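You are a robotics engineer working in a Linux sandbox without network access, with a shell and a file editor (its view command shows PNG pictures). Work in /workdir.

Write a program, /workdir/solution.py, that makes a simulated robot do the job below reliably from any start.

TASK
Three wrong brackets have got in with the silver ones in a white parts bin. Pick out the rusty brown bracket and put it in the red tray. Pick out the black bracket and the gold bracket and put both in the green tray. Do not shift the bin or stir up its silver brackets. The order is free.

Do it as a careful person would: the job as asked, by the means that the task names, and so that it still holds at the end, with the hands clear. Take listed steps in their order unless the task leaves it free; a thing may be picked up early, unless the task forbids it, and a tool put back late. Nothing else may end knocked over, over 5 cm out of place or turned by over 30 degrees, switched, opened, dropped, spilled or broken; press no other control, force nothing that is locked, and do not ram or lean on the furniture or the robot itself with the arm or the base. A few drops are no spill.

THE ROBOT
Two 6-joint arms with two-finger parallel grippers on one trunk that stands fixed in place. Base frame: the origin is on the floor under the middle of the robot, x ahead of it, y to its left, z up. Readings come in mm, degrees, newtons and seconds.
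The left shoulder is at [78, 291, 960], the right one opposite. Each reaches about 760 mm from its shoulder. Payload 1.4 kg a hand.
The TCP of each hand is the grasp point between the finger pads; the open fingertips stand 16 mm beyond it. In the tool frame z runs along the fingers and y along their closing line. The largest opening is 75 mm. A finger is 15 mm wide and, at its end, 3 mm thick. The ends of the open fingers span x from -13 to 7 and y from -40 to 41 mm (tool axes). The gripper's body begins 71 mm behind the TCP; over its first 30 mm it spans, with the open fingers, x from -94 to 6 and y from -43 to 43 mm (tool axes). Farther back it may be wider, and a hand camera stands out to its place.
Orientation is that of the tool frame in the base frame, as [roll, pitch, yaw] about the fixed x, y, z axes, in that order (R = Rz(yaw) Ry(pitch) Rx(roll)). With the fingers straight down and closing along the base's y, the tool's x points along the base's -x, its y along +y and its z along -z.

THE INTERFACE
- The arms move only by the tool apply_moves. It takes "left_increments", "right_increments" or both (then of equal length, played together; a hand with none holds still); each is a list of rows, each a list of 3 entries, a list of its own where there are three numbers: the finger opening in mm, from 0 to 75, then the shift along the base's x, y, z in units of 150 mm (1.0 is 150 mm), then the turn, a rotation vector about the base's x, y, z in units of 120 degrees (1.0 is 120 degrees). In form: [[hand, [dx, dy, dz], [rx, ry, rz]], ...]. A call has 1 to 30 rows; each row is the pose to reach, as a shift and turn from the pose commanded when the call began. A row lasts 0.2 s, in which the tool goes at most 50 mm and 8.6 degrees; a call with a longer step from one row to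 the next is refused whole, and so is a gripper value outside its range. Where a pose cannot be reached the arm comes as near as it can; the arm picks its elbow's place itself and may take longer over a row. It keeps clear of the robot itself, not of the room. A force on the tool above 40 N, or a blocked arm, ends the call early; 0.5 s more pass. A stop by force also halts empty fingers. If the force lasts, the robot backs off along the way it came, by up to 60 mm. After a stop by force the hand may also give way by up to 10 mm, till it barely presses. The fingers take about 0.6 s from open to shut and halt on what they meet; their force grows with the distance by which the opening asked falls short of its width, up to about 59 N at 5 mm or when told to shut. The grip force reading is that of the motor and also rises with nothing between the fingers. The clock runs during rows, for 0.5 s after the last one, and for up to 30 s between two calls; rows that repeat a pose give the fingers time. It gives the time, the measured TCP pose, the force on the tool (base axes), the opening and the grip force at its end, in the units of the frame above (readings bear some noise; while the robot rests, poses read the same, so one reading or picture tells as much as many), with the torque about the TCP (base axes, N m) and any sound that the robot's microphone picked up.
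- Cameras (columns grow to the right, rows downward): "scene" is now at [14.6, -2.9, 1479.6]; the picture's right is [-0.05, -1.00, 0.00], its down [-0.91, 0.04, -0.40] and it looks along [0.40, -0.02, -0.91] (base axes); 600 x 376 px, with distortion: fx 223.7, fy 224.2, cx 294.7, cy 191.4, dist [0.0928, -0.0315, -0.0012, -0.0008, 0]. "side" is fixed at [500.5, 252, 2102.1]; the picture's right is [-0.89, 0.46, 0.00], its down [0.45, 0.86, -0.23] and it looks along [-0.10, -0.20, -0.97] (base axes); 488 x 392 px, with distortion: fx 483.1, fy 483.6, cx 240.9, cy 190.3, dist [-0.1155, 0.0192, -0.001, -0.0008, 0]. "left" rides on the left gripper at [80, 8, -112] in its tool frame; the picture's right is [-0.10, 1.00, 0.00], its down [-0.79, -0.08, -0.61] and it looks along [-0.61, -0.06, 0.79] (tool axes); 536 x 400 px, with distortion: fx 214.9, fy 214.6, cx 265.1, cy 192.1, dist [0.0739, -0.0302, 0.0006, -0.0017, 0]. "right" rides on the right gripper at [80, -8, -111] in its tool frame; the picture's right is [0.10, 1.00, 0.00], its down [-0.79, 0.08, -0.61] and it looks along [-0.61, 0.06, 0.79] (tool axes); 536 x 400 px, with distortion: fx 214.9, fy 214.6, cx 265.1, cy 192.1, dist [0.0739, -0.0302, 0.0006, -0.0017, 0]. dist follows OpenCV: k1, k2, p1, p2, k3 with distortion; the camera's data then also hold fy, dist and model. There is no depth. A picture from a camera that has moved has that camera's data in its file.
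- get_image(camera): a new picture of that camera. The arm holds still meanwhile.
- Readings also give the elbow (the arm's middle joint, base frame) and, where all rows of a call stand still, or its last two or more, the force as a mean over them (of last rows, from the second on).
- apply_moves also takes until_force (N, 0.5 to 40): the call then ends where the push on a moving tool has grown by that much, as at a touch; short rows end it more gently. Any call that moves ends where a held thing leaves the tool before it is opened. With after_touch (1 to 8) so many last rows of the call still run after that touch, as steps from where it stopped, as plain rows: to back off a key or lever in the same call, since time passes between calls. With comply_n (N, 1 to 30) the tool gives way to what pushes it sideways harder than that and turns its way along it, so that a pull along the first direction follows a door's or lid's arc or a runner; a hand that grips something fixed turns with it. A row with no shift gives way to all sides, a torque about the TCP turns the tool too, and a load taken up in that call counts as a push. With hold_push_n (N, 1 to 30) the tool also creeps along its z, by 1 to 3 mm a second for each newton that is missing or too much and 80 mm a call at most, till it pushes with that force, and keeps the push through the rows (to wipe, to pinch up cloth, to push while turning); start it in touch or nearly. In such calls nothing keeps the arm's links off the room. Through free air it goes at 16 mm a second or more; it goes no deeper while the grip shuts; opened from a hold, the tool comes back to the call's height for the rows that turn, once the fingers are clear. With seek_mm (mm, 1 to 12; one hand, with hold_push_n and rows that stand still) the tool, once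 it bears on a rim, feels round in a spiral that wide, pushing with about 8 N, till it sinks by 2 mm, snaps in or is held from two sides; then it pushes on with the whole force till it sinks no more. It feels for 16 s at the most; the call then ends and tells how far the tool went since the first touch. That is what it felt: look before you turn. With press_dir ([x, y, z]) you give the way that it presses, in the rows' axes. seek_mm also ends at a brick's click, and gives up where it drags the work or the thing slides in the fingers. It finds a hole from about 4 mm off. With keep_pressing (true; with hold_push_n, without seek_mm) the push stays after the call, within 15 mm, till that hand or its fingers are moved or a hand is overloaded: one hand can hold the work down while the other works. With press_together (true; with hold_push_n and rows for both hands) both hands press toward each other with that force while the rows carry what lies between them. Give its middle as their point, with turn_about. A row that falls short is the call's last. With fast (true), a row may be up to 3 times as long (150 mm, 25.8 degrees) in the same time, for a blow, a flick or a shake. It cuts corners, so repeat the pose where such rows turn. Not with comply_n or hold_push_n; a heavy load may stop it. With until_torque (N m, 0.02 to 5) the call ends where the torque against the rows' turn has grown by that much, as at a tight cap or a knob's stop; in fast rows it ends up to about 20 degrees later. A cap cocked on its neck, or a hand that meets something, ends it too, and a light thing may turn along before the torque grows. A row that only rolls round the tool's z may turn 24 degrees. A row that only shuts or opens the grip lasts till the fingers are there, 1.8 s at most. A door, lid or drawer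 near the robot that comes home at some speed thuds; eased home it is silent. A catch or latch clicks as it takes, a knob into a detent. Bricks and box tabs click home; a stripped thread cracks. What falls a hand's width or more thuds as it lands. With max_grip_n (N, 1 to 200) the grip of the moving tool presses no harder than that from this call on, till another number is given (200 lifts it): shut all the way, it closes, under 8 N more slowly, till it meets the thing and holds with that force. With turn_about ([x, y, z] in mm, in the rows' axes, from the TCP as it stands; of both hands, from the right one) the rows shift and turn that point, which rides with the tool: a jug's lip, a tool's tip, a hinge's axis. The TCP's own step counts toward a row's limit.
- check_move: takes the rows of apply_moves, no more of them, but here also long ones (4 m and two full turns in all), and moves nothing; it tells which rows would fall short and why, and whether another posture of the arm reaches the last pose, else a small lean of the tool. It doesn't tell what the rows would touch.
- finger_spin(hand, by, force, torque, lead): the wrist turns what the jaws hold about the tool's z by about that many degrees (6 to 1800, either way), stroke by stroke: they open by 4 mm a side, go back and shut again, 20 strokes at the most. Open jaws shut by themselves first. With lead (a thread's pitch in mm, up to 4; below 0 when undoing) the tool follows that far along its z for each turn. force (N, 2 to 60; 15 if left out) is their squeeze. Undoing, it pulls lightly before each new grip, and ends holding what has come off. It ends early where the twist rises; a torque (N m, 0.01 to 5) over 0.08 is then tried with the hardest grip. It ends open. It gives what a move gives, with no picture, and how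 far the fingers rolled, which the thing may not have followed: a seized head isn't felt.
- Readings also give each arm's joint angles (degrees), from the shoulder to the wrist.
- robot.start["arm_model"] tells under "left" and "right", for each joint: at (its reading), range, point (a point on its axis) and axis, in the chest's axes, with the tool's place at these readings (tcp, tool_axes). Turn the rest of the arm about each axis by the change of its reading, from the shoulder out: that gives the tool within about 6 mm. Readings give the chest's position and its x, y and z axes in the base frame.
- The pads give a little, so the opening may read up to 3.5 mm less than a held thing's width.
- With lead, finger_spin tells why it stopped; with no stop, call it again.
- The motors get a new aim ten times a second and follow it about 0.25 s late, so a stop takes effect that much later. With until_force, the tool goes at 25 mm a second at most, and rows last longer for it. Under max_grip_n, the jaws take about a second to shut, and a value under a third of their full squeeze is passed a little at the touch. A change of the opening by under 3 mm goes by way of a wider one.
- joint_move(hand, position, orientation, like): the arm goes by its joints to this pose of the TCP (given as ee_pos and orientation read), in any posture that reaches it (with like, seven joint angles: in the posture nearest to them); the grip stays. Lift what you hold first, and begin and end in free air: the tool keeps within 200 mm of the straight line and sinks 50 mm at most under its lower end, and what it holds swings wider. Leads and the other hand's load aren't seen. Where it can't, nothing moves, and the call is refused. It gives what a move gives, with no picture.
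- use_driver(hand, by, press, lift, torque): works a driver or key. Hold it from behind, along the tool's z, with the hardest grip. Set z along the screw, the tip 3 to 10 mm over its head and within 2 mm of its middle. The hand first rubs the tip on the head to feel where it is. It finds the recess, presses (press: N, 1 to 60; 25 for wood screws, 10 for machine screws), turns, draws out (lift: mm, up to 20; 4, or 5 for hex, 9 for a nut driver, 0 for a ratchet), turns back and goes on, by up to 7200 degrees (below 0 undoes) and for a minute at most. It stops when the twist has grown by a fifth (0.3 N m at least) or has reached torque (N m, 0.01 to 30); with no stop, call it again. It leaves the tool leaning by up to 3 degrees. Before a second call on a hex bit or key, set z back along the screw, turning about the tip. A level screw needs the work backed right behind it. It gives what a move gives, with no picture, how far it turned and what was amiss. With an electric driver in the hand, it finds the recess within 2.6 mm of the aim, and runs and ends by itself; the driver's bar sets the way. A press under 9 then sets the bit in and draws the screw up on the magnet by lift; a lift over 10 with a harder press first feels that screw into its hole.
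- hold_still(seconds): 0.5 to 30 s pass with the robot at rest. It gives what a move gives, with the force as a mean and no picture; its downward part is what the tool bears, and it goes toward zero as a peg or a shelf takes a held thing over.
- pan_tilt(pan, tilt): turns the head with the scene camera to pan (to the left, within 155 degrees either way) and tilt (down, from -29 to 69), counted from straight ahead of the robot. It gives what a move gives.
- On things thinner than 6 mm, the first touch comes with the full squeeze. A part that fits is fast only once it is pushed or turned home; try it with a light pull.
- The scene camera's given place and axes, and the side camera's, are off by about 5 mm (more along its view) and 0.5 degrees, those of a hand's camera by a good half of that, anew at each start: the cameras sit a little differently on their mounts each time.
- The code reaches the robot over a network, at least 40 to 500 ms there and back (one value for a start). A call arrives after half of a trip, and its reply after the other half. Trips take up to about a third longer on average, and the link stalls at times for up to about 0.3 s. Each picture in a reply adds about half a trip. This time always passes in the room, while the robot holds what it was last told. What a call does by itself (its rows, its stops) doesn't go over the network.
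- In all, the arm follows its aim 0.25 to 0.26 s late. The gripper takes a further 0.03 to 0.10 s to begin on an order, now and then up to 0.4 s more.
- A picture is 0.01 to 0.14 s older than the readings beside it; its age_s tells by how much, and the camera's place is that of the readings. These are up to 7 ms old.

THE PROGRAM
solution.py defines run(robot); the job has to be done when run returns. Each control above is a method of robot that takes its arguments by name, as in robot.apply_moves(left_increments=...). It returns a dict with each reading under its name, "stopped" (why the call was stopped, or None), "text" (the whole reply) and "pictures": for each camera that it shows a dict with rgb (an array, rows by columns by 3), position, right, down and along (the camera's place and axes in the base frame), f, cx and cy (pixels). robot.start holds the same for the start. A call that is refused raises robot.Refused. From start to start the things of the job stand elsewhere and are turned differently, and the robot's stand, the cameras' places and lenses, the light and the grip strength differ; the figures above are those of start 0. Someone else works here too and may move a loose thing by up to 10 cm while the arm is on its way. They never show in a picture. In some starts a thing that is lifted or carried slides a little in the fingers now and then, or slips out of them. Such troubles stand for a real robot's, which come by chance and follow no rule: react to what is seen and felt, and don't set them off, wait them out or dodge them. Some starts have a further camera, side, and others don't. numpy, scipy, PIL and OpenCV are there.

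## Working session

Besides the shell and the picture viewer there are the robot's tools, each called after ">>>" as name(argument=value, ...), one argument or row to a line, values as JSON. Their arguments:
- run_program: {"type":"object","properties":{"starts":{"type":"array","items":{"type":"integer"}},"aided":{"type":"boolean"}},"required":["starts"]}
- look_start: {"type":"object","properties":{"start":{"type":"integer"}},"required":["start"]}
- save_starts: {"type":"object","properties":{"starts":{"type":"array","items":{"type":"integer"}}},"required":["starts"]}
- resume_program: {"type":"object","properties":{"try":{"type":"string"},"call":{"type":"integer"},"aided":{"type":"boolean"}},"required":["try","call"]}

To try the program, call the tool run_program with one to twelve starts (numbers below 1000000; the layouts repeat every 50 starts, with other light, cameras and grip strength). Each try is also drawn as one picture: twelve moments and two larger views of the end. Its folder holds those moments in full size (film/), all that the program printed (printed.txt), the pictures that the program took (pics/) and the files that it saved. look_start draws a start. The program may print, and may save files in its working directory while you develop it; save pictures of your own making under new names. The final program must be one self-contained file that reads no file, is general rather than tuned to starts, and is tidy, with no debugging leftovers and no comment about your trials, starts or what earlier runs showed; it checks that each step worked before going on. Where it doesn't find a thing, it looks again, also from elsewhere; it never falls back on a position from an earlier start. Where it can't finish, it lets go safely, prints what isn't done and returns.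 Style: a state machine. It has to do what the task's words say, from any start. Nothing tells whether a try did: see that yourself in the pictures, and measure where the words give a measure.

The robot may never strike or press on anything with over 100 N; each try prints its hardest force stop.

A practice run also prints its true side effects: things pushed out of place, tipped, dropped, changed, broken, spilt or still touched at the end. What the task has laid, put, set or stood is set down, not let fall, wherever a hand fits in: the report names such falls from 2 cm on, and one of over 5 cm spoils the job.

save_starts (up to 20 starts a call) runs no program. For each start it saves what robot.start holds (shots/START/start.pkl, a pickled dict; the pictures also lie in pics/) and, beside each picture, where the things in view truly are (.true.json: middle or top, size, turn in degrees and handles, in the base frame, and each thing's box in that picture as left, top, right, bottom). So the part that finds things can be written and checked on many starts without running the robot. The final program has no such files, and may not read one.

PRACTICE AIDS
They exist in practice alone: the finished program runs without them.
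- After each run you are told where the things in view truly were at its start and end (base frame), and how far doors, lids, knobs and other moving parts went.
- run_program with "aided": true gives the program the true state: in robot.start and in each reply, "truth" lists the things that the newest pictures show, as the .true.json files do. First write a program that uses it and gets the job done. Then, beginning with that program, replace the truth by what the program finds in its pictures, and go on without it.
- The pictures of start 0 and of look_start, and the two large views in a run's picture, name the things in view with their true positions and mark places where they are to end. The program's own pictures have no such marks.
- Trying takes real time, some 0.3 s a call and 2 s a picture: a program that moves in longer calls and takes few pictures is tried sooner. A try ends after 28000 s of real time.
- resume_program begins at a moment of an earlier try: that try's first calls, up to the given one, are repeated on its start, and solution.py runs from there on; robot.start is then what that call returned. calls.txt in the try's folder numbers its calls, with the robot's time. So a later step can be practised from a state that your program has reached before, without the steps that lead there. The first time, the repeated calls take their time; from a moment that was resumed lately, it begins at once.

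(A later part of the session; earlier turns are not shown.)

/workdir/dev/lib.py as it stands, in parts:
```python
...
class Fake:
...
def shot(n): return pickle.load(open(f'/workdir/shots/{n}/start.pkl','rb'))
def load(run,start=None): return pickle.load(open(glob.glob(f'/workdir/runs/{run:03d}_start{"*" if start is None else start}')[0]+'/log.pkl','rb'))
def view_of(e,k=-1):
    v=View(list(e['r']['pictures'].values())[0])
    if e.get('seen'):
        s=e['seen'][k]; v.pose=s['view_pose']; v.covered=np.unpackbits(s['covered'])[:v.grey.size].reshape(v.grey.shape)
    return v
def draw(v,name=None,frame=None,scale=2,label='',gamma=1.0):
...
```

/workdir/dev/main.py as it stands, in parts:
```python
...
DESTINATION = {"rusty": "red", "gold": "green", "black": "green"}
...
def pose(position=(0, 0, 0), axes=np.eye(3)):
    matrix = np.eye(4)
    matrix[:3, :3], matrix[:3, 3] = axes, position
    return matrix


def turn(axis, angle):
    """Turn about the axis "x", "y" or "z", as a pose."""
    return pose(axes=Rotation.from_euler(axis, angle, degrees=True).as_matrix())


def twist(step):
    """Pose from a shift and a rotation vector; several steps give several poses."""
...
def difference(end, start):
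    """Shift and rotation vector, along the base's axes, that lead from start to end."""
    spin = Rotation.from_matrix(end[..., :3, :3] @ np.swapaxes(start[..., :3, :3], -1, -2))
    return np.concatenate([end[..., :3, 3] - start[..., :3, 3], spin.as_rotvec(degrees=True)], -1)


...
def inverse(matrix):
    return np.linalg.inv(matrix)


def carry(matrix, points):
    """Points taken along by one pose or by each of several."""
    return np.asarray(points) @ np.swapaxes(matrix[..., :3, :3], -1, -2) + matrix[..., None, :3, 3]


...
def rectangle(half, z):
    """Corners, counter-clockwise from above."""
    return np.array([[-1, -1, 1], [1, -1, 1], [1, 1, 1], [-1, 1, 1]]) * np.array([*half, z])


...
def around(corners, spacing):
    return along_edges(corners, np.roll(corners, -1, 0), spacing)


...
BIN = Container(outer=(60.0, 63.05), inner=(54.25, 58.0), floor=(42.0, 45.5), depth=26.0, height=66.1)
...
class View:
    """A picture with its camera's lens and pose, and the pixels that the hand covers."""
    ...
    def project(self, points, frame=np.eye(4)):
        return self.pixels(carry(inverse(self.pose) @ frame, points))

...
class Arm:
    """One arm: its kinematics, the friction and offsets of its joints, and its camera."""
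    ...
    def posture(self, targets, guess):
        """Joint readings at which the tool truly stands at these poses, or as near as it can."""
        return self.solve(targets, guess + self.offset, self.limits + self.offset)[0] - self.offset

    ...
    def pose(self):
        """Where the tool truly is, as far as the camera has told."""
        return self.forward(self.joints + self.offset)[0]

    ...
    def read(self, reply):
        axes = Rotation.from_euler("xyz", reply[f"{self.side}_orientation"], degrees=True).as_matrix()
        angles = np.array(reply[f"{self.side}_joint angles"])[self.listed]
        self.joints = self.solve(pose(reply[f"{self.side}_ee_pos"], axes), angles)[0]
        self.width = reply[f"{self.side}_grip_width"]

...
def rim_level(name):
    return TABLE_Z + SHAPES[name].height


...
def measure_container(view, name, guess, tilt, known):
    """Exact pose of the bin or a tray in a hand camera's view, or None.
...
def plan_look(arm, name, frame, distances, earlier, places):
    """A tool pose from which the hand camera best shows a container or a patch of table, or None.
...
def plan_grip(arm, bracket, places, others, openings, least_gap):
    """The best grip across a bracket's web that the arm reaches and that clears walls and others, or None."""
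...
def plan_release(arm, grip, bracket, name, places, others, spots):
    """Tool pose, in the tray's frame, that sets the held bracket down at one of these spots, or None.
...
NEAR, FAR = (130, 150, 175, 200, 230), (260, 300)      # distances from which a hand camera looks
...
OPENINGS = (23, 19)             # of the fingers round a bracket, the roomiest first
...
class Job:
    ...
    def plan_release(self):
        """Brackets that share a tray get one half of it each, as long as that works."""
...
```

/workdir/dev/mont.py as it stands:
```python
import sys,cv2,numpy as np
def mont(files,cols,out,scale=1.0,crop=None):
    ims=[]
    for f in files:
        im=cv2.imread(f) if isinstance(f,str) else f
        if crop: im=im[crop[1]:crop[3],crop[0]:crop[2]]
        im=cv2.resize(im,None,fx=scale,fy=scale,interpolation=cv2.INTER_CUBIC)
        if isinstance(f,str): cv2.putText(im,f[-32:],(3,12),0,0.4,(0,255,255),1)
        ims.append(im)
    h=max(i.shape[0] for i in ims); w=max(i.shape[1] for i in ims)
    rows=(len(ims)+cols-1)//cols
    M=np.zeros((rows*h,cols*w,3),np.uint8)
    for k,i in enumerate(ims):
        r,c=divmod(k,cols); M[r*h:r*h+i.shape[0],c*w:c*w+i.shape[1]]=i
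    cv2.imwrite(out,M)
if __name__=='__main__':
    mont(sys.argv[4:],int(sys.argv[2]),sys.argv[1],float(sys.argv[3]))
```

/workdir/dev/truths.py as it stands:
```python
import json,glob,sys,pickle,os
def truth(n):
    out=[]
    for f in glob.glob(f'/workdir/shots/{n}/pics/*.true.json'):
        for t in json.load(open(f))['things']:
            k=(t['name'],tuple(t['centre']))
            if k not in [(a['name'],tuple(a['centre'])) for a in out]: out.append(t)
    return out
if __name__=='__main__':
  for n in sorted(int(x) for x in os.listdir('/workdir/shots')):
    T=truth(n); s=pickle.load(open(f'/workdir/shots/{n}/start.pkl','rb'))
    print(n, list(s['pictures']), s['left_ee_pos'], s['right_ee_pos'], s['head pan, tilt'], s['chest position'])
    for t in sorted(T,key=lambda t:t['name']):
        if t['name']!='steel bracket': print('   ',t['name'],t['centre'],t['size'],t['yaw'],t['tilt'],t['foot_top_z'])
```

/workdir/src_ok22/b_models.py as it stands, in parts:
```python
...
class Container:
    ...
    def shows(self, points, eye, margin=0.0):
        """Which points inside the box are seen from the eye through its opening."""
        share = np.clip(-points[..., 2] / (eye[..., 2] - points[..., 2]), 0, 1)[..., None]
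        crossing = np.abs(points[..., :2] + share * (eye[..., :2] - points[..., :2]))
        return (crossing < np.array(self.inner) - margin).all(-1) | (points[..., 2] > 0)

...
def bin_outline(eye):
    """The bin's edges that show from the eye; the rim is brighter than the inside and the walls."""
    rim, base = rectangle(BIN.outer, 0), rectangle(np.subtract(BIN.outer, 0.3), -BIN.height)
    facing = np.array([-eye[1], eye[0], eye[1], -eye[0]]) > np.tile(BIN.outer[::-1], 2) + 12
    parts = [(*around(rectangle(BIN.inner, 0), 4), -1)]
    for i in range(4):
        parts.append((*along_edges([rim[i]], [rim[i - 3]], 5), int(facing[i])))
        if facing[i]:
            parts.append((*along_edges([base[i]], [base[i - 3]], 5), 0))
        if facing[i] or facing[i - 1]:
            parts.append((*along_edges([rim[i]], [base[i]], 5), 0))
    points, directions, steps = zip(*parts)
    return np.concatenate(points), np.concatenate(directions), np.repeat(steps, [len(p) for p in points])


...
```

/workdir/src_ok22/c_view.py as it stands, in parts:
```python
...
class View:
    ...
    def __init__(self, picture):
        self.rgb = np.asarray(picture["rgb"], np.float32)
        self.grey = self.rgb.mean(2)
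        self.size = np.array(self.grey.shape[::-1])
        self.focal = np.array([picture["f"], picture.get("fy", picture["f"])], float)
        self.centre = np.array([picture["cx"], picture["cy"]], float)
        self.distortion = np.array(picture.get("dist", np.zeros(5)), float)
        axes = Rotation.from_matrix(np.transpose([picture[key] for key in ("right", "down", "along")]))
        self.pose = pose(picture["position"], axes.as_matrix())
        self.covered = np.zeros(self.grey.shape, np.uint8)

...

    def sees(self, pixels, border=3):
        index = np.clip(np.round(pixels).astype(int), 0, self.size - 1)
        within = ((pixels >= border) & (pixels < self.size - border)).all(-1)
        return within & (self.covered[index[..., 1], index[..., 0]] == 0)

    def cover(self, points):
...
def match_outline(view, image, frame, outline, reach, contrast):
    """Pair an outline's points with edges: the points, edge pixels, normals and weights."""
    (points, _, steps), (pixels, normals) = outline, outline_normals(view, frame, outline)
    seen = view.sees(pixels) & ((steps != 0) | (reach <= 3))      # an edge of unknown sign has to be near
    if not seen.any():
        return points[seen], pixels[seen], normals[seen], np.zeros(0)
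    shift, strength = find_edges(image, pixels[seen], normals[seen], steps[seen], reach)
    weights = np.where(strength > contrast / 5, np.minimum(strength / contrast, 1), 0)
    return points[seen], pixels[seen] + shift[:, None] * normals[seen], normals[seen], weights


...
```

View /workdir/view/a.png

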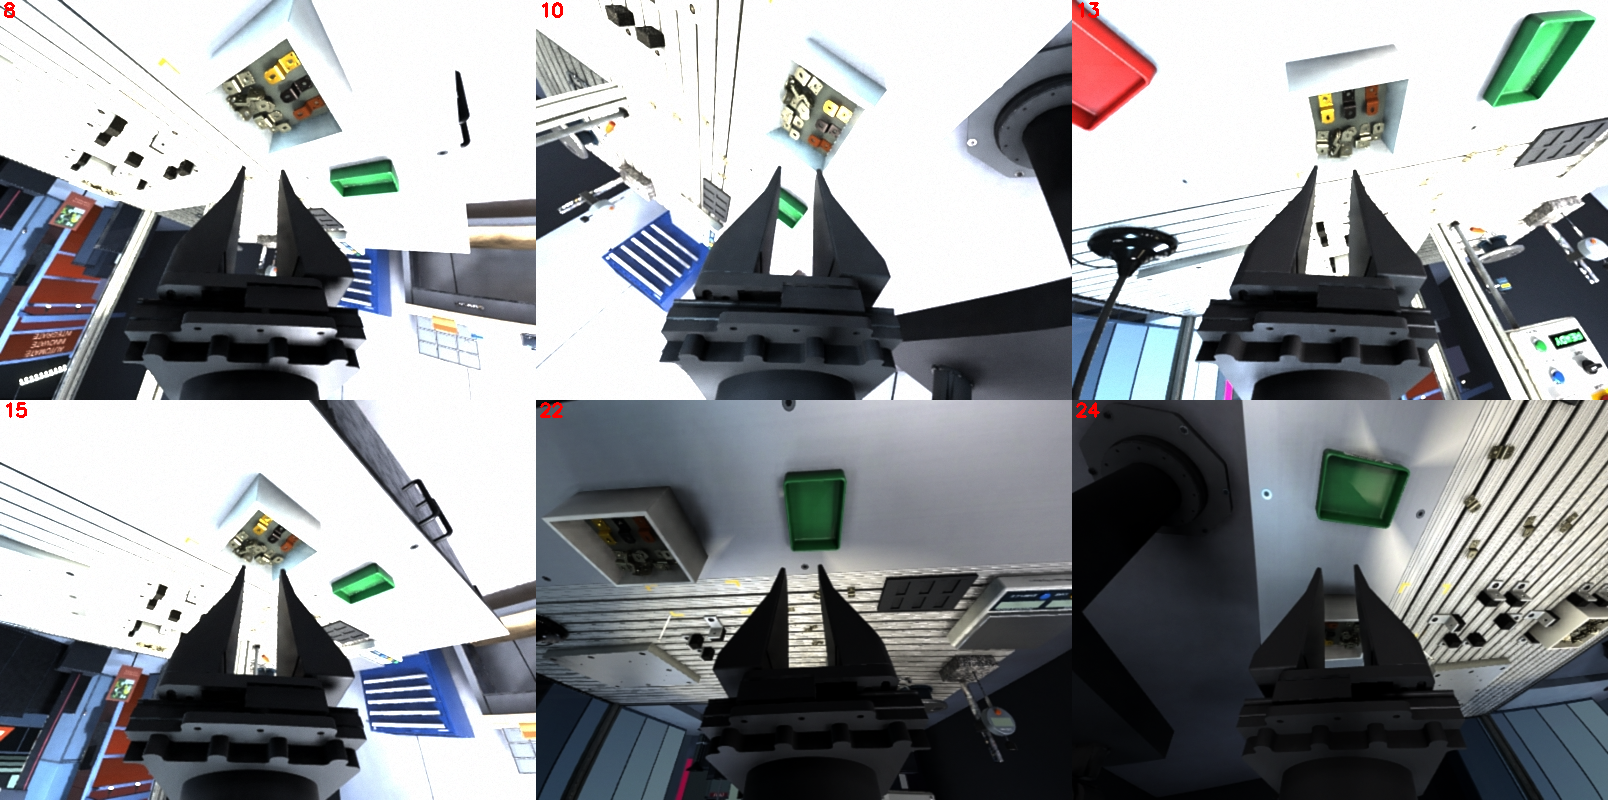

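```bash
cd /workdir/dev; export OMP_NUM_THREADS=1 OPENBLAS_NUM_THREADS=1; ls ../shots | tr '\n' ' '; ls ../shots/200 ../shots/200/pics; python - <<'E'
from lib import *
t=json.load(open('/workdir/shots/200/pics/000_side.true.json'))
for x in (t if isinstance(t,list) else t.get('things',t)):
    if x['name']!='steel bracket': print(x)
s=shot(200)
print(s['arm_model']['left']['range'],s['arm_model']['left']['at'])
E
grep -l "plan_release" *.py; 
```

```text
0 1 10 11 12 13 14 15 16 17 18 19 2 20 200 201 202 203 204 205 206 207 208 209 21 210 211 212 213 214 215 216 217 218 219 22 220 221 222 223 224 225 226 227 228 229 23 230 231 232 233 234 235 236 237 238 239 24 25 26 27 28 29 3 30 31 32 33 34 35 36 37 38 39 4 40 41 42 43 44 45 46 47 48 49 5 50 51 52 53 54 55 56 57 58 59 6 7 8 9 ../shots/200:
pics
start.pkl

../shots/200/pics:
000_left.json
000_left.png
000_left.true.json
000_right.json
000_right.png
000_right.true.json
000_scene.json
000_scene.png
000_scene.true.json
000_side.json
000_side.png
000_side.true.json
{'name': 'black bracket', 'centre': [426.0, 20.0, 824.0], 'size': [34.0, 14.0, 9.0], 'yaw': 0.0, 'tilt': 0, 'foot_top_z': [820.0, 829.0], 'box': [242, 240, 254, 254]}
{'name': 'pass tray', 'centre': [391.0, 257.0, 794.0], 'size': [105.0, 75.0, 28.0], 'yaw': 125.0, 'tilt': 0, 'foot_top_z': [780.0, 808.0], 'box': [300, 171, 343, 216]}
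{'name': 'yellow zinc bracket', 'centre': [426.0, -7.0, 824.0], 'size': [34.0, 14.0, 9.0], 'yaw': 0.0, 'tilt': 0, 'foot_top_z': [820.0, 829.0], 'box': [232, 246, 244, 260]}
{'name': 'rusty bracket', 'centre': [426.0, 47.0, 824.0], 'size': [34.0, 14.0, 9.0], 'yaw': 0.0, 'tilt': 0, 'foot_top_z': [820.0, 829.0], 'box': [252, 235, 263, 249]}
{'name': 'reject tray', 'centre': [428.0, -223.0, 794.0], 'size': [105.0, 75.0, 28.0], 'yaw': 8.0, 'tilt': 0, 'foot_top_z': [780.0, 808.0], 'box': [134, 273, 186, 328]}
{'name': 'white parts bin', 'centre': [450.0, 20.0, 813.0], 'size': [127.0, 120.0, 66.0], 'yaw': -90.0, 'tilt': 0, 'foot_top_z': [780.0, 846.0], 'box': [217, 220, 291, 293]}
[[-148.0, 173.0], [-88.0, 118.0], [0.0, 0.0], [2.0, 175.0], [-88.0, 88.0], [2.0, 178.0], [-118.0, 118.0]] [25.51, 6.2, 0.0, 93.52, 79.98, 89.61, 25.46]
main.py
t6.py
```

```bash
cd /workdir/dev; export OMP_NUM_THREADS=1 OPENBLAS_NUM_THREADS=1; cat t6.py; cat > reach.py <<'E'
from lib import *
NAMES={'white parts bin':'bin','reject tray':'red','pass tray':'green','black bracket':'black','rusty bracket':'rusty','yellow zinc bracket':'gold'}
def truth(n):
    T={}
    for c in ('left','right','scene','side'):
        f=f'/workdir/shots/{n}/pics/000_{c}.true.json'
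        if os.path.exists(f):
            t=json.load(open(f))
            for x in (t if isinstance(t,list) else t['things']):
                if x['name'] in NAMES and x['centre'][0]<900: T[NAMES[x['name']]]=x
    return T
def world(n):
    T=truth(n); places={}
    for k in ('bin','red','green'):
        if k in T: places[k]=pose((*T[k]['centre'][:2],rim_level(k)))@turn('z',T[k]['yaw']+(90 if k=='bin' else 0))
    br={k:pose(T[k]['centre'])@turn('z',T[k]['yaw']) for k in ('rusty','gold','black') if k in T}
    return places,br
if __name__=='__main__':
  for n in range(int(sys.argv[1]),int(sys.argv[2])):
    places,br=world(n); R=Fake(shot(n)); out=[]
    for side in ('left','right'):
        arm=Arm(R,side); arm.width=23
        s=''
        for k in places:
            for D in (NEAR,FAR):
                t=plan_look(arm,k,places[k],D,(),places)
                s+=f" {k[0]}{'-- ' if t is None else '%3d'%arm.posture(t,arm.rest)[2]}"
        s+=' |'
        for k,b in br.items():
            g=plan_grip(arm,b,places,np.zeros((0,3)),OPENINGS,0)
            r=g and DESTINATION[k] in places and plan_release(arm,g,b,DESTINATION[k],places,np.zeros((0,3)),(-21,21) if k!='rusty' else (0,))
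            s+=f" {k[:2]}:{'--' if g is None else '%3d'%arm.posture(b@g.relative,arm.rest)[2]}/{'-- ' if r is None or r is False else '%3d'%arm.posture(places[DESTINATION[k]]@r,arm.rest)[2]}"
        out.append(s)
    print(f'{n:2}',' || '.join(out),flush=True)
E
(timeout 550 python reach.py 0 25 > /tmp/r1.txt &  timeout 550 python reach.py 25 50 > /tmp/r2.txt; wait); cat /tmp/r1.txt /tmp/r2.txt
```

```text
from lib import *
from truths import truth
import time
for n in (0,5,8,10,15,17,28,39,44,37,14,24):
    s=shot(n); T={t['name']:t for t in truth(n) if t['centre'][0]<900}
    job=Job(Fake(s))
    b=T['white parts bin']; job.places={'bin':pose((*b['centre'][:2],846))@turn('z',b['yaw']+90)}
    for name,tn in (('red','reject tray'),('green','pass tray')): job.places[name]=pose((*T[tn]['centre'][:2],808))@turn('z',T[tn]['yaw'])
    for colour,tn in (('rusty','rusty bracket'),('black','black bracket'),('gold','yellow zinc bracket')):
        job.sorted=set(DESTINATION)-{colour}; job.use=lambda a:setattr(job,'arm',a); job.choose(); arm=job.arm
        B=pose((*T[tn]['centre'][:2],824.5))@turn('z',T[tn]['yaw'])
        t=time.time(); g=plan_grip(arm,B,job.places); t=time.time()-t
        def ang(tool): return Rotation.from_matrix(tool[:3,:3]@DOWN[:3,:3]).as_euler('ZYX',degrees=True).round()
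        if g is None: print(n,colour,arm.side,'no grip'); continue
        name=DESTINATION[colour]
        r=plan_release(arm,g,B,name,job.places,[[{"rusty": 0, "black": -19, "gold": 19}[colour],0,-TRAY.depth]])
        print(n,colour,arm.side,round(t,1),g.opening,round(g.merit,1),ang(B@g.relative),(B@g.relative)[:3,3],None if r is None else (ang(job.places[name]@r),(job.places[name]@r)[:3,3]))
        if colour!='gold':
          arm.width=23
          for nm,d in (('bin',(260,300)),('bin',(130,150,175,200)),(name,(130,150,175,200))):
            job.travel=lambda tg: print('      look',nm,ang(tg),tg[:3,3],'eye',carry(inverse(job.places[nm]),[(tg@arm.mount)[:3,3]])[0])
            job.look_into(nm,d)
 0  b 74 b 74 r 53 r 57 g 87 g 79 | ru: 89/ 46 go: 76/119 bl: 83/119 ||  b 70 b 90 r 74 r 74 g 56 g 33 | ru: 63/115 go: 79/ 44 bl: 72/ 44
 1  b 56 b 55 r 49 r 33 g 57 g 84 | ru: 98/ 38 go: 88/107 bl: 93/107 ||  b 78 b 79 r 53 r 55 g--  g 38 | ru: 49/ 94 go: 64/--  bl: 53/-- 
 2  b 38 b 39 r 46 r 60 g 44 g 45 | ru: 59/ 48 go: 47/ 80 bl: 48/ 76 ||  b 56 b 57 r 67 r 67 g 42 g 41 | ru: 61/ 94 go: 76/ 46 bl: 69/ 46
 3  b 57 b 56 r 37 r 41 g 68 g 70 | ru: 98/ 42 go: 88/101 bl: 94/101 ||  b 51 b 47 r 80 r 72 g--  g 32 | ru: 49/127 go: 64/--  bl: 53/-- 
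 4  b 80 b 74 r 72 r 34 g 71 g 75 | ru: 89/ 44 go: 75/121 bl: 83/121 ||  b 89 b 90 r 65 r 66 g 62 g 68 | ru: 62/ 93 go: 79/ 43 bl: 72/ 43
 5  b 70 b 70 r 39 r 60 g 56 g 63 | ru: 51/ 42 go: 44/ 42 bl: 55/ 42 ||  b 61 b 61 r 64 r 65 g--  g 32 | ru: 52/127 go: 50/--  bl: 52/-- 
 6  b 73 b 73 r 34 r 31 g 62 g 80 | ru: 89/ 41 go: 75/106 bl: 83/106 ||  b 66 b 63 r 61 r 79 g--  g 37 | ru: 62/105 go: 79/--  bl: 72/-- 
 7  b 52 b 53 r 42 r 31 g 64 g 64 | ru: 73/ 40 go: 57/ 77 bl: 66/ 77 ||  b 42 b 43 r 70 r 71 g 39 g 53 | ru: 52/103 go: 62/ 37 bl: 52/ 37
 8  b 32 b 69 r 66 r 34 g 52 g 79 | ru: 52/ 39 go: 44/100 bl: 55/100 ||  b 61 b 60 r 49 r 77 g 51 g 33 | ru: 52/117 go: 50/ 50 bl: 52/ 46
 9  b 56 b 55 r 58 r 39 g 53 g 60 | ru: 98/ 39 go: 88/100 bl: 93/100 ||  b 77 b 46 r 53 r 54 g 32 g 34 | ru: 49/ 93 go: 64/--  bl: 53/-- 
10  b 70 b 69 r 49 r 36 g 50 g 51 | ru: 51/ 37 go: 44/ 61 bl: 55/ 61 ||  b 62 b 61 r 61 r 80 g--  g 33 | ru: 52/124 go: 50/--  bl: 52/-- 
11  b 72 b 71 r 45 r 58 g 55 g 78 | ru: 89/ 50 go: 75/102 bl: 83/102 ||  b 89 b 90 r 56 r 58 g 35 g 37 | ru: 62/ 87 go: 79/--  bl: 72/-- 
12  b 57 b 83 r 71 r 74 g 79 g 74 | ru: 98/ 51 go: 88/116 bl: 93/116 ||  b 53 b 47 r 54 r 56 g 46 g 58 | ru: 49/ 95 go: 64/ 40 bl: 53/ 40
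13  b 56 b 56 r 60 r 30 g 63 g 54 | ru: 73/ 46 go: 58/ 71 bl: 66/ 71 ||  b 37 b 38 r 56 r 76 g 44 g 33 | ru: 52/109 go: 62/--  bl: 52/-- 
14  b 66 b 61 r 63 r 33 g 46 g 57 | ru: 77/ 51 go: 58/ 46 bl: 68/ 46 ||  b 75 b 75 r 66 r 83 g 46 g 51 | ru: 78/108 go: 91/ 47 bl: 85/ 47
15  b 68 b 67 r 45 r 55 g 67 g 59 | ru: 84/ 52 go: 72/ 68 bl: 78/ 68 ||  b 62 b 64 r 65 r 65 g--  g 32 | ru: 50/108 go: 41/--  bl: 53/-- 
16  b 55 b 54 r 41 r 52 g 85 g 81 | ru: 98/ 50 go: 88/109 bl: 93/109 ||  b 79 b 81 r 59 r 48 g 32 g 48 | ru: 49/ 74 go: 64/--  bl: 53/-- 
17  b 32 b 33 r 35 r 47 g 38 g 40 | ru: 59/ 40 go: 47/ 83 bl: 48/ 58 ||  b 58 b 58 r 71 r 67 g 55 g 50 | ru: 61/115 go: 76/ 40 bl: 69/ 40
18  b 45 b 37 r 36 r 37 g 64 g 62 | ru: 59/ 45 go: 47/100 bl: 48/106 ||  b 56 b 56 r 68 r 85 g 71 g 30 | ru: 61/110 go: 76/ 44 bl: 69/ 44
19  b 74 b 74 r 38 r 37 g 60 g 76 | ru: 89/--  go: 76/ 83 bl: 83/ 83 ||  b 67 b 64 r 50 r 68 g 42 g 48 | ru: 62/ 96 go: 79/ 48 bl: 72/ 48
20  b 73 b 73 r 65 r 71 g 55 g 71 | ru: 89/ 53 go: 75/ 84 bl: 83/ 84 ||  b 66 b 64 r 74 r 83 g 36 g 59 | ru: 62/130 go: 79/--  bl: 72/-- 
21  b 74 b 74 r 44 r 54 g 74 g103 | ru: 89/ 44 go: 76/114 bl: 83/114 ||  b 87 b 90 r 69 r 66 g 38 g 45 | ru: 62/112 go: 79/ 39 bl: 72/ 39
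22  b 66 b 61 r 30 r 44 g 78 g 74 | ru:101/ 45 go: 89/114 bl: 95/114 ||  b100 b 48 r 62 r 76 g 39 g 50 | ru: 77/100 go: 92/ 40 bl: 85/ 40
23  b 74 b 73 r 48 r 59 g 83 g 85 | ru: 89/ 55 go: 76/109 bl: 83/109 ||  b 89 b 90 r 60 r 64 g 61 g 65 | ru: 63/107 go: 79/ 43 bl: 72/ 43
24  b 49 b 74 r 36 r 34 g 87 g100 | ru: 89/--  go: 76/125 bl: 83/125 ||  b 86 b 65 r 64 r 68 g 61 g 65 | ru: 62/ 67 go: 79/ 44 bl: 72/ 44
25  b 73 b 72 r 68 r 31 g 71 g 82 | ru: 89/ 41 go: 75/122 bl: 83/122 ||  b 70 b 90 r 60 r 62 g 48 g 31 | ru: 62/ 90 go: 79/ 41 bl: 72/ 41
26  b 56 b 55 r 33 r 39 g 82 g 69 | ru: 98/ 77 go: 88/118 bl: 93/118 ||  b 52 b 79 r 76 r 72 g 45 g 41 | ru: 49/124 go: 64/ 44 bl: 53/ 44
27  b 67 b 67 r 60 r 63 g 82 g 68 | ru: 84/ 49 go: 72/116 bl: 78/116 ||  b 62 b 64 r 56 r 79 g 48 g 37 | ru: 50/124 go: 41/ 51 bl: 52/ 48
28  b 93 b100 r 56 r 81 g 96 g 92 | ru:148/107 go:140/134 bl:144/134 ||  b 52 b 60 r 55 r 45 g--  g--  | ru:--/--  go: 39/--  bl:--/-- 
29  b 74 b 73 r 36 r 43 g 53 g 78 | ru: 89/ 50 go: 75/101 bl: 83/101 ||  b 69 b 64 r 76 r 66 g 34 g 61 | ru: 62/119 go: 79/--  bl: 72/-- 
30  b 72 b 72 r 36 r 36 g 79 g 77 | ru: 89/ 48 go: 75/122 bl: 83/122 ||  b 68 b 62 r 90 r 70 g 30 g 39 | ru: 62/125 go: 79/ 40 bl: 72/ 40
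31  b 73 b 72 r 52 r 60 g 62 g 62 | ru: 89/ 41 go: 76/ 79 bl: 83/ 79 ||  b 68 b 62 r 91 r 71 g 59 g 31 | ru: 62/127 go: 79/ 36 bl: 72/ 36
32  b 63 b 61 r 57 r 64 g 57 g 62 | ru: 77/ 49 go: 58/ 82 bl: 68/ 82 ||  b 75 b 75 r 75 r 75 g 45 g 33 | ru: 78/129 go: 91/ 45 bl: 85/ 45
33  b 67 b 63 r 37 r 44 g 74 g 72 | ru:101/ 40 go: 89/108 bl: 95/108 ||  b 84 b 79 r 91 r 70 g 52 g 61 | ru: 77/ 96 go: 92/ 35 bl: 85/ 35
34  b 41 b 30 r 42 r 63 g 39 g 45 | ru: 59/--  go: 47/ 80 bl: 48/ 72 ||  b 56 b 56 r 61 r 70 g 34 g 37 | ru: 61/ 97 go: 76/ 52 bl: 69/ 52
35  b 56 b 55 r 34 r 39 g 90 g 71 | ru: 98/ 44 go: 88/126 bl: 93/126 ||  b 51 b 46 r 62 r 83 g 48 g 57 | ru: 49/115 go: 64/ 50 bl: 53/ 50
36  b 72 b 72 r 56 r 60 g 61 g 63 | ru: 89/ 49 go: 76/ 90 bl: 83/ 90 ||  b 91 b 91 r 89 r 86 g 30 g 46 | ru: 62/125 go: 79/ 37 bl: 72/ 37
37  b 66 b 62 r 51 r 51 g 89 g 87 | ru:101/ 81 go: 89/127 bl: 95/127 ||  b 83 b 51 r 77 r 94 g 52 g 40 | ru: 77/133 go: 92/ 38 bl: 85/ 38
38  b 48 b 77 r 41 r 48 g 51 g 74 | ru: 90/ 45 go: 74/100 bl: 82/100 ||  b 69 b 64 r 64 r 66 g 64 g 70 | ru: 91/ 93 go:103/ 40 bl: 97/ 40
39  b 61 b 68 r--  r--  g 37 g 40 | ru: 43/--  go:--/--  bl: 44/ 91 ||  b101 b103 r 97 r 93 g 54 g 77 | ru:132/143 go:142/ 91 bl:138/ 91
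40  b 74 b 73 r 50 r 37 g 54 g 72 | ru: 89/ 58 go: 75/ 83 bl: 83/ 83 ||  b 86 b 89 r 90 r 86 g 31 g 46 | ru: 62/128 go: 79/ 49 bl: 72/ 49
41  b 55 b 56 r 51 r 59 g 72 g 63 | ru: 73/ 52 go: 58/110 bl: 66/110 ||  b 40 b 41 r 83 r 67 g 44 g 35 | ru: 52/128 go: 62/ 45 bl: 52/ 45
42  b 74 b 74 r 38 r 61 g 90 g 71 | ru: 89/--  go: 76/125 bl: 83/125 ||  b 89 b 90 r 69 r 55 g 41 g 51 | ru: 62/ 71 go: 79/ 41 bl: 72/ 41
43  b 68 b 68 r 55 r 63 g 83 g 60 | ru: 84/ 41 go: 72/ 65 bl: 78/ 65 ||  b 62 b 65 r 38 r 60 g--  g 33 | ru: 50/110 go: 41/--  bl: 52/-- 
44  b 95 b 69 r 59 r 50 g 62 g 64 | ru:110/ 59 go:100/106 bl:106/106 ||  b 63 b 62 r 84 r 92 g 34 g 43 | ru: 58/138 go: 78/ 50 bl: 69/ 50
45  b 55 b 55 r 41 r 36 g 37 g 37 | ru: 73/ 49 go: 58/ 54 bl: 66/ 54 ||  b 41 b 41 r 68 r 85 g 37 g 30 | ru: 52/116 go: 62/--  bl: 52/-- 
46  b 54 b 54 r 71 r 31 g 71 g 67 | ru: 73/ 39 go: 57/111 bl: 66/111 ||  b 35 b 36 r 60 r 75 g 52 g 60 | ru: 52/108 go: 62/ 40 bl: 52/ 40
47  b 73 b 73 r 50 r 59 g 84 g 80 | ru: 89/ 56 go: 75/119 bl: 83/119 ||  b 38 b 65 r 71 r 69 g 54 g 45 | ru: 62/115 go: 79/ 52 bl: 72/ 52
48  b 73 b 72 r 52 r 57 g 66 g 67 | ru: 89/ 46 go: 76/ 85 bl: 83/ 85 ||  b 70 b 90 r 61 r 83 g 55 g 64 | ru: 62/108 go: 79/ 38 bl: 72/ 38
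49  b 66 b 61 r 44 r 63 g 72 g 75 | ru: 77/--  go: 59/126 bl: 68/126 ||  b 74 b 74 r 55 r 79 g 36 g 43 | ru: 78/105 go: 91/ 49 bl: 85/ 49
```

```bash
cd /workdir/dev; export OMP_NUM_THREADS=1 OPENBLAS_NUM_THREADS=1; cat > views.py <<'E'
from lib import *
def logged(runs,name):
    for run in runs:
        for d in sorted(glob.glob(f'/workdir/runs/{run:03d}_start*'),key=lambda p:int(p.split('start')[1])):
            st=int(d.split('start')[1]); L=pickle.load(open(d+'/log.pkl','rb'))
            for i,e in enumerate(L):
                for s in e.get('seen',[])[-1:]:
                    if s['name'] in name and s['ok']: yield run,st,i,e,s
rng=np.random.default_rng(0)
def exposed(e,gain,blur=0):
    p=dict(list(e['r']['pictures'].values())[0]); im=np.asarray(p['rgb'],np.float32)
    if blur: im=cv2.GaussianBlur(im,(0,0),blur)
    im=np.clip(im*gain,0,254)
    if np.any(np.asarray(gain)!=1): im=im+rng.normal(0,1.2,im.shape)
    p['rgb']=np.clip(im,0,255).round().astype(np.uint8)
    return dict(e,r=dict(e['r'],pictures={'x':p}))
if __name__=='__main__':
    ims=[]
    for run,st,i,e,s in logged([23],('bin',)):
        if st==110 and s['side']=='right' or st==103 and s['side']=='left':
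            v=view_of(exposed(e,2.4)); im=draw(v,None,None,1,f'{st}:{i}',gamma=1.5)
            for u in v.project(around(rectangle(BIN.floor,-BIN.depth),5)[0],s['frame']): cv2.circle(im,tuple(u.round().astype(int)),1,(255,0,255),-1)
            ims.append(im)
    print(len(ims)); mont(ims[:12],4,'/workdir/view/a.png',0.9)
E
python views.py
```

```text
14
```

View /workdir/view/a.png

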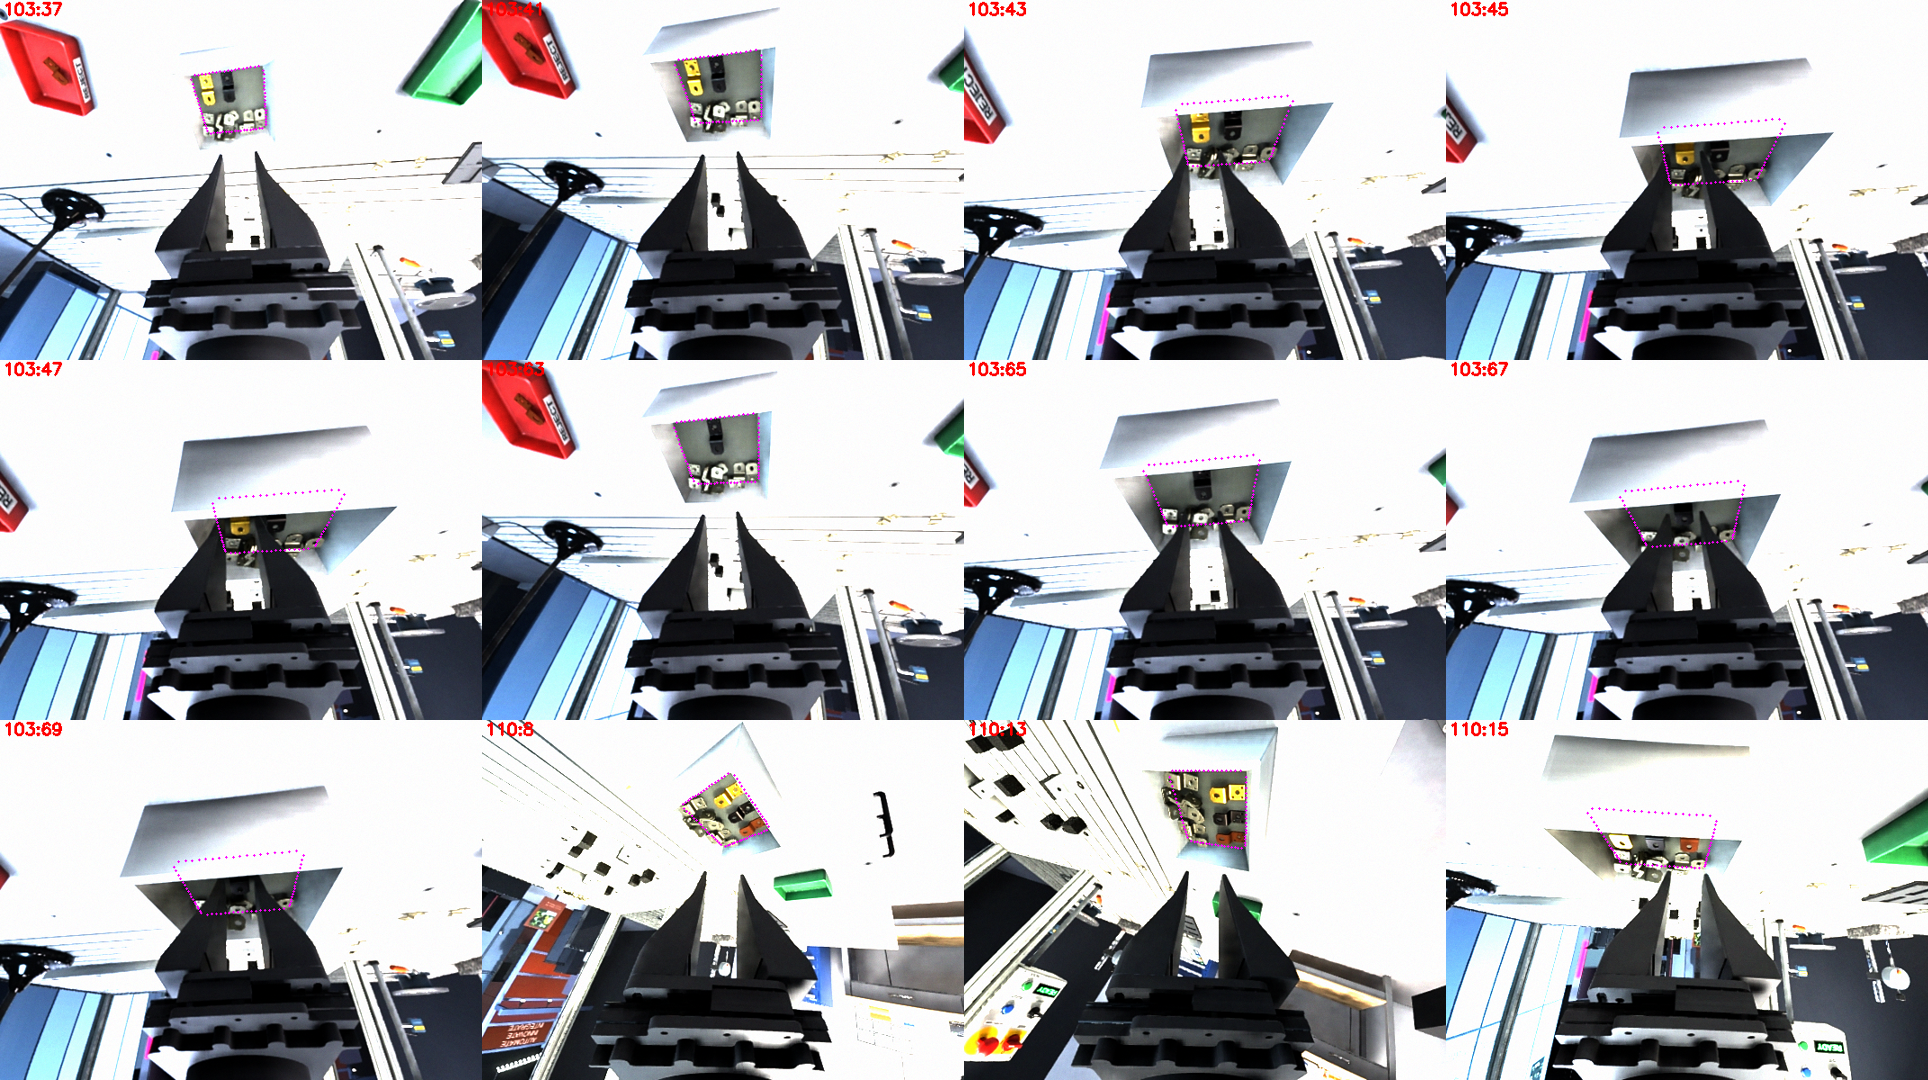

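```bash
cd /workdir/dev; export OMP_NUM_THREADS=1 OPENBLAS_NUM_THREADS=1; cat > mkviews.py <<'E'
from views import *
out=[]
for run,st,i,e,s in logged([19,23,25,28],('bin','red','green')):
    if run==28 and st==215: continue
    first=s['before'] is not None and abs(s['before'][2,2]-1)<1e-12
    out.append(dict(id=(run,st,i),e=dict(r=dict(pictures=e['r']['pictures']),seen=[s],**({'ground':e['ground'],'found':e.get('found')} if 'ground' in e else {})),first=first))
pickle.dump(out,open('cviews.pkl','wb')); print(len(out),sum(o['first'] for o in out))
E
python mkviews.py
cat > evx.py <<'E'
from views import *
import time
V=pickle.load(open('cviews.pkl','rb'))
def evaluate(kind,gain,blur=0,step=3,verbose=False):
    r=np.random.default_rng(1); res=[]
    for o in [o for o in V if (o['e']['seen'][0]['name']=='bin')==(kind=='bin')][::step]+[o for o in V if o['first'] and (o['e']['seen'][0]['name']=='bin')==(kind=='bin')][::2]:
        s=o['e']['seen'][0]; v=view_of(exposed(o['e'],gain,blur)); first=o['first'] and kind=='bin'
        err=r.normal(0,1,6)*([12,12,5,2,2,3] if o['first'] and first else [6,6,1,.5,.5,3] if o['first'] else [1.5,1.5,1,.4,.4,.5])
        f=measure_container(v,s['name'],s['frame']@twist(err),5.0 if first else 1.0,not o['first'])
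        if f is None: res.append((o['first'],np.nan,np.nan,np.nan,np.nan)); 
        else:
            pt=np.array([[0,0,-22.]]); d=(carry(inverse(s['frame'])@f,pt)-pt)[0]; a=difference(f,s['frame'])[3:]
            res.append((o['first'],np.hypot(*d[:2]),abs(d[2]),np.hypot(*a[:2]),abs(a[2])))
        if verbose and not res[-1][1]<2: print('   ',o['id'],np.array(res[-1]))
    res=np.array(res,float)
    for first in (1,0):
        a=res[res[:,0]==first,1:]; ok=~np.isnan(a[:,0])
        print(kind,gain,blur,'first' if first else 'later',f'{ok.sum()}/{len(a)}',*( [n+str(np.percentile(a[ok,k],[50,90,100])) for k,n in enumerate(('xy','z','tilt','yaw'))] if ok.any() else []),flush=True)
if __name__=='__main__':
    for g in sys.argv[2:]: evaluate(sys.argv[1],float(g))
E
(python evx.py bin 1 1.7 0.35 > /tmp/a.txt & python evx.py bin 2.4 > /tmp/b.txt; python evx.py tray 1 2.4 0.35 >> /tmp/b.txt; wait); cat /tmp/a.txt /tmp/b.txt
```

```text
767 78
bin 1.0 0 first 18/18 xy[0.01 0.03 0.43] z[0.02 0.03 0.57] tilt[0.01 0.09 0.61] yaw[0.00 0.04 0.25]
bin 1.0 0 later 126/126 xy[0.01 0.04 0.14] z[0.02 0.06 0.12] tilt[0.05 0.15 0.51] yaw[0.02 0.07 0.15]
bin 1.7 0 first 15/18 xy[0.32 1.03 1.23] z[0.67 1.43 1.51] tilt[0.46 0.63 0.92] yaw[0.06 0.16 0.27]
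bin 1.7 0 later 114/126 xy[0.14 0.57 0.79] z[0.24 0.79 2.14] tilt[0.23 0.44 0.62] yaw[0.06 0.17 0.26]
bin 0.35 0 first 18/18 xy[0.15 0.29 0.43] z[0.21 0.31 0.57] tilt[0.15 0.37 0.60] yaw[0.06 0.18 0.26]
bin 0.35 0 later 126/126 xy[0.04 0.10 0.22] z[0.04 0.12 0.26] tilt[0.08 0.16 0.50] yaw[0.03 0.10 0.24]
bin 2.4 0 first 2/18 xy[0.89 0.93 0.94] z[0.90 1.09 1.14] tilt[1.20 1.51 1.58] yaw[0.32 0.52 0.56]
bin 2.4 0 later 45/126 xy[0.54 0.85 0.99] z[0.57 1.03 1.18] tilt[0.48 0.76 0.85] yaw[0.05 0.18 0.31]
tray 1.0 0 first 46/46 xy[0.04 0.16 0.27] z[0.08 0.19 0.42] tilt[0.39 1.03 1.27] yaw[0.02 0.12 0.48]
tray 1.0 0 later 106/106 xy[0.04 0.11 1.60] z[0.04 0.18 1.55] tilt[0.24 0.64 1.34] yaw[0.03 0.09 0.20]
tray 2.4 0 first 46/46 xy[0.58 2.16 3.47] z[ 3.11  6.17 10.10] tilt[0.45 1.10 1.80] yaw[0.10 0.23 0.47]
tray 2.4 0 later 106/106 xy[0.51 2.44 4.84] z[ 1.13  5.90 13.26] tilt[0.41 0.89 1.90] yaw[0.09 0.25 0.96]
tray 0.35 0 first 46/46 xy[0.06 0.16 0.26] z[0.09 0.33 0.41] tilt[0.41 1.06 1.13] yaw[0.04 0.15 0.54]
tray 0.35 0 later 106/106 xy[0.05 0.15 1.64] z[0.06 0.19 1.56] tilt[0.26 0.62 1.37] yaw[0.04 0.12 0.39]
```

```bash
cd /workdir; export OMP_NUM_THREADS=1 OPENBLAS_NUM_THREADS=1; python - <<'E'
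import re
p='src/c_view.py'; s=open(p).read()
s=s.replace('''        self.grey = self.rgb.mean(2)
''','''        self.grey = self.rgb.mean(2)
        self.blank = cv2.erode(self.grey, np.ones((5, 5))) > 243       # too bright to show anything
''')
s=s.replace('''    def sees(self, pixels, border=3):
        index = np.clip(np.round(pixels).astype(int), 0, self.size - 1)
        within = ((pixels >= border) & (pixels < self.size - border)).all(-1)
        return within & (self.covered[index[..., 1], index[..., 0]] == 0)
''','''    def at(self, mask, pixels):
        index = np.clip(np.round(pixels).astype(int), 0, self.size - 1)
        return mask[index[..., 1], index[..., 0]]

    def sees(self, pixels, border=3):
        within = ((pixels >= border) & (pixels < self.size - border)).all(-1)
        return within & (self.at(self.covered, pixels) == 0)
''')
s=s.replace('''    seen = view.sees(pixels) & ((steps != 0) | (reach <= 3))      # an edge of unknown sign has to be near
''','''    seen = view.sees(pixels) & ((steps != 0) | (reach <= 3))      # an edge of unknown sign has to be near
    seen &= ~view.at(view.blank, pixels) | (reach > 3)
''')
open(p,'w').write(s)
p='src/b_models.py'; s=open(p).read()
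s=s.replace('''    parts = [(*around(rectangle(BIN.inner, 0), 4), -1)]
''','''    floor, sides = around(rectangle(BIN.floor, -BIN.depth), 5)
    shown = BIN.shows(floor, eye, margin=3)
    parts = [(*around(rectangle(BIN.inner, 0), 4), -1), (floor[shown], sides[shown], -1)]
''')
open(p,'w').write(s)
E
cd dev; python -c "import lib"; (python evx.py bin 1 1.7 > /tmp/a.txt & sleep 2; python evx.py bin 2.4 > /tmp/b.txt; wait); cat /tmp/a.txt /tmp/b.txt
```

```text
bin 1.0 0 first 18/18 xy[0.04 0.09 0.40] z[0.06 0.09 0.52] tilt[0.05 0.16 0.58] yaw[0.02 0.07 0.25]
bin 1.0 0 later 126/126 xy[0.02 0.05 0.10] z[0.03 0.09 0.13] tilt[0.05 0.13 0.23] yaw[0.02 0.09 0.16]
bin 1.7 0 first 16/18 xy[0.26 6.00 7.83] z[ 0.67 11.48 17.06] tilt[0.41 2.20 3.53] yaw[ 0.08 89.55 90.53]
bin 1.7 0 later 126/126 xy[0.17 0.61 1.42] z[0.25 0.97 2.14] tilt[0.24 0.49 1.69] yaw[0.08 0.19 0.35]
bin 2.4 0 first 18/18 xy[3.55 5.86 6.00] z[ 2.65  9.92 10.50] tilt[1.01 2.39 8.25] yaw[ 0.49 90.00 90.23]
bin 2.4 0 later 124/126 xy[ 0.65  1.37 16.14] z[0.82 1.93 4.78] tilt[0.54 0.83 1.77] yaw[0.09 0.31 0.78]
```

```bash
cd /workdir/dev; export OMP_NUM_THREADS=1 OPENBLAS_NUM_THREADS=1; cat > evy.py <<'E'
from evx import *
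K=float(sys.argv[1]); T=float(sys.argv[2])
_i=View.__init__
def init(self,p):
    _i(self,p)
    self.rgb=self.rgb+np.clip((self.rgb-T)/(250-T),0,1)**2*K*self.blank.mean(); self.grey=self.rgb.mean(2)
View.__init__=init
print(K,T)
evaluate('bin',2.4,step=8); evaluate('tray',2.4,step=8)
E
(python evy.py 200 235 > /tmp/a.txt &  python evy.py 500 235 > /tmp/b.txt; wait); cat /tmp/a.txt /tmp/b.txt
python - <<'E'
from lib import *
L=load(28,210); im=L[13]['r']['pictures']['right']['rgb']
print(im[60,395:425].T); print(im[60,300:340].T); print(np.bincount(im[...,1].ravel())[235:])
E
```

```text
200.0 235.0
bin 2.4 0 first 18/18 xy[6.03 7.35 9.83] z[ 6.83 15.51 17.81] tilt[1.33 3.64 8.33] yaw[ 0.48 90.04 90.19]
bin 2.4 0 later 44/44 xy[0.37 1.01 3.71] z[0.61 2.12 5.32] tilt[0.55 0.90 1.68] yaw[0.16 0.37 0.47]
tray 2.4 0 first 33/33 xy[0.23 0.51 1.43] z[0.70 2.56 4.73] tilt[0.45 0.88 1.32] yaw[0.07 0.26 0.30]
tray 2.4 0 later 40/40 xy[0.26 0.62 1.19] z[0.34 2.78 5.04] tilt[0.35 0.78 1.03] yaw[0.14 0.26 0.54]
500.0 235.0
bin 2.4 0 first 18/18 xy[5.05 9.15 9.94] z[ 6.10 16.23 18.09] tilt[0.81 2.68 8.58] yaw[ 0.69 90.21 90.30]
bin 2.4 0 later 44/44 xy[0.30 0.94 3.24] z[0.63 2.05 4.45] tilt[0.59 0.91 1.11] yaw[0.18 0.38 0.95]
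tray 2.4 0 first 33/33 xy[0.24 0.55 0.92] z[0.55 2.12 3.25] tilt[0.45 0.86 1.28] yaw[0.09 0.27 0.29]
tray 2.4 0 later 40/40 xy[0.30 0.63 2.09] z[0.32 2.04 4.49] tilt[0.39 0.85 1.59] yaw[0.15 0.40 0.65]
[[255 254 254 255 255 255 255 255 255 255 255 254 255 255 254 255 251 253 254 255 255 255 253 254 255 254 255 250 228 209]
 [254 253 254 255 255 255 255 255 255 255 255 255 255 255 253 254 251 253 254 255 254 255 253 253 255 254 255 255 235 216]
 [255 254 254 255 255 255 255 255 255 255 255 254 255 255 254 255 251 253 254 255 255 255 252 253 254 254 255 255 240 223]]
[[255 255 252 254 252 254 254 254 253 253 255 255 255 255 255 253 255 255 253 255 252 253 255 254 251 254 255 253 255 254 255 255 255 253 254 253 255 254 254 253]
 [255 255 252 254 252 254 254 253 252 252 255 255 255 255 255 253 255 255 254 255 252 252 255 254 251 255 255 254 255 254 255 255 255 253 255 253 255 254 255 254]
 [255 255 252 254 252 255 255 255 254 254 255 255 255 255 255 253 255 255 253 255 252 253 255 254 252 255 255 254 255 254 255 254 255 253 254 253 255 255 255 254]]
[  251   239   262   274   270   304   297   273   314   275   317   325   331   366   359   581  1558  5050 12380 21268 75506]
```

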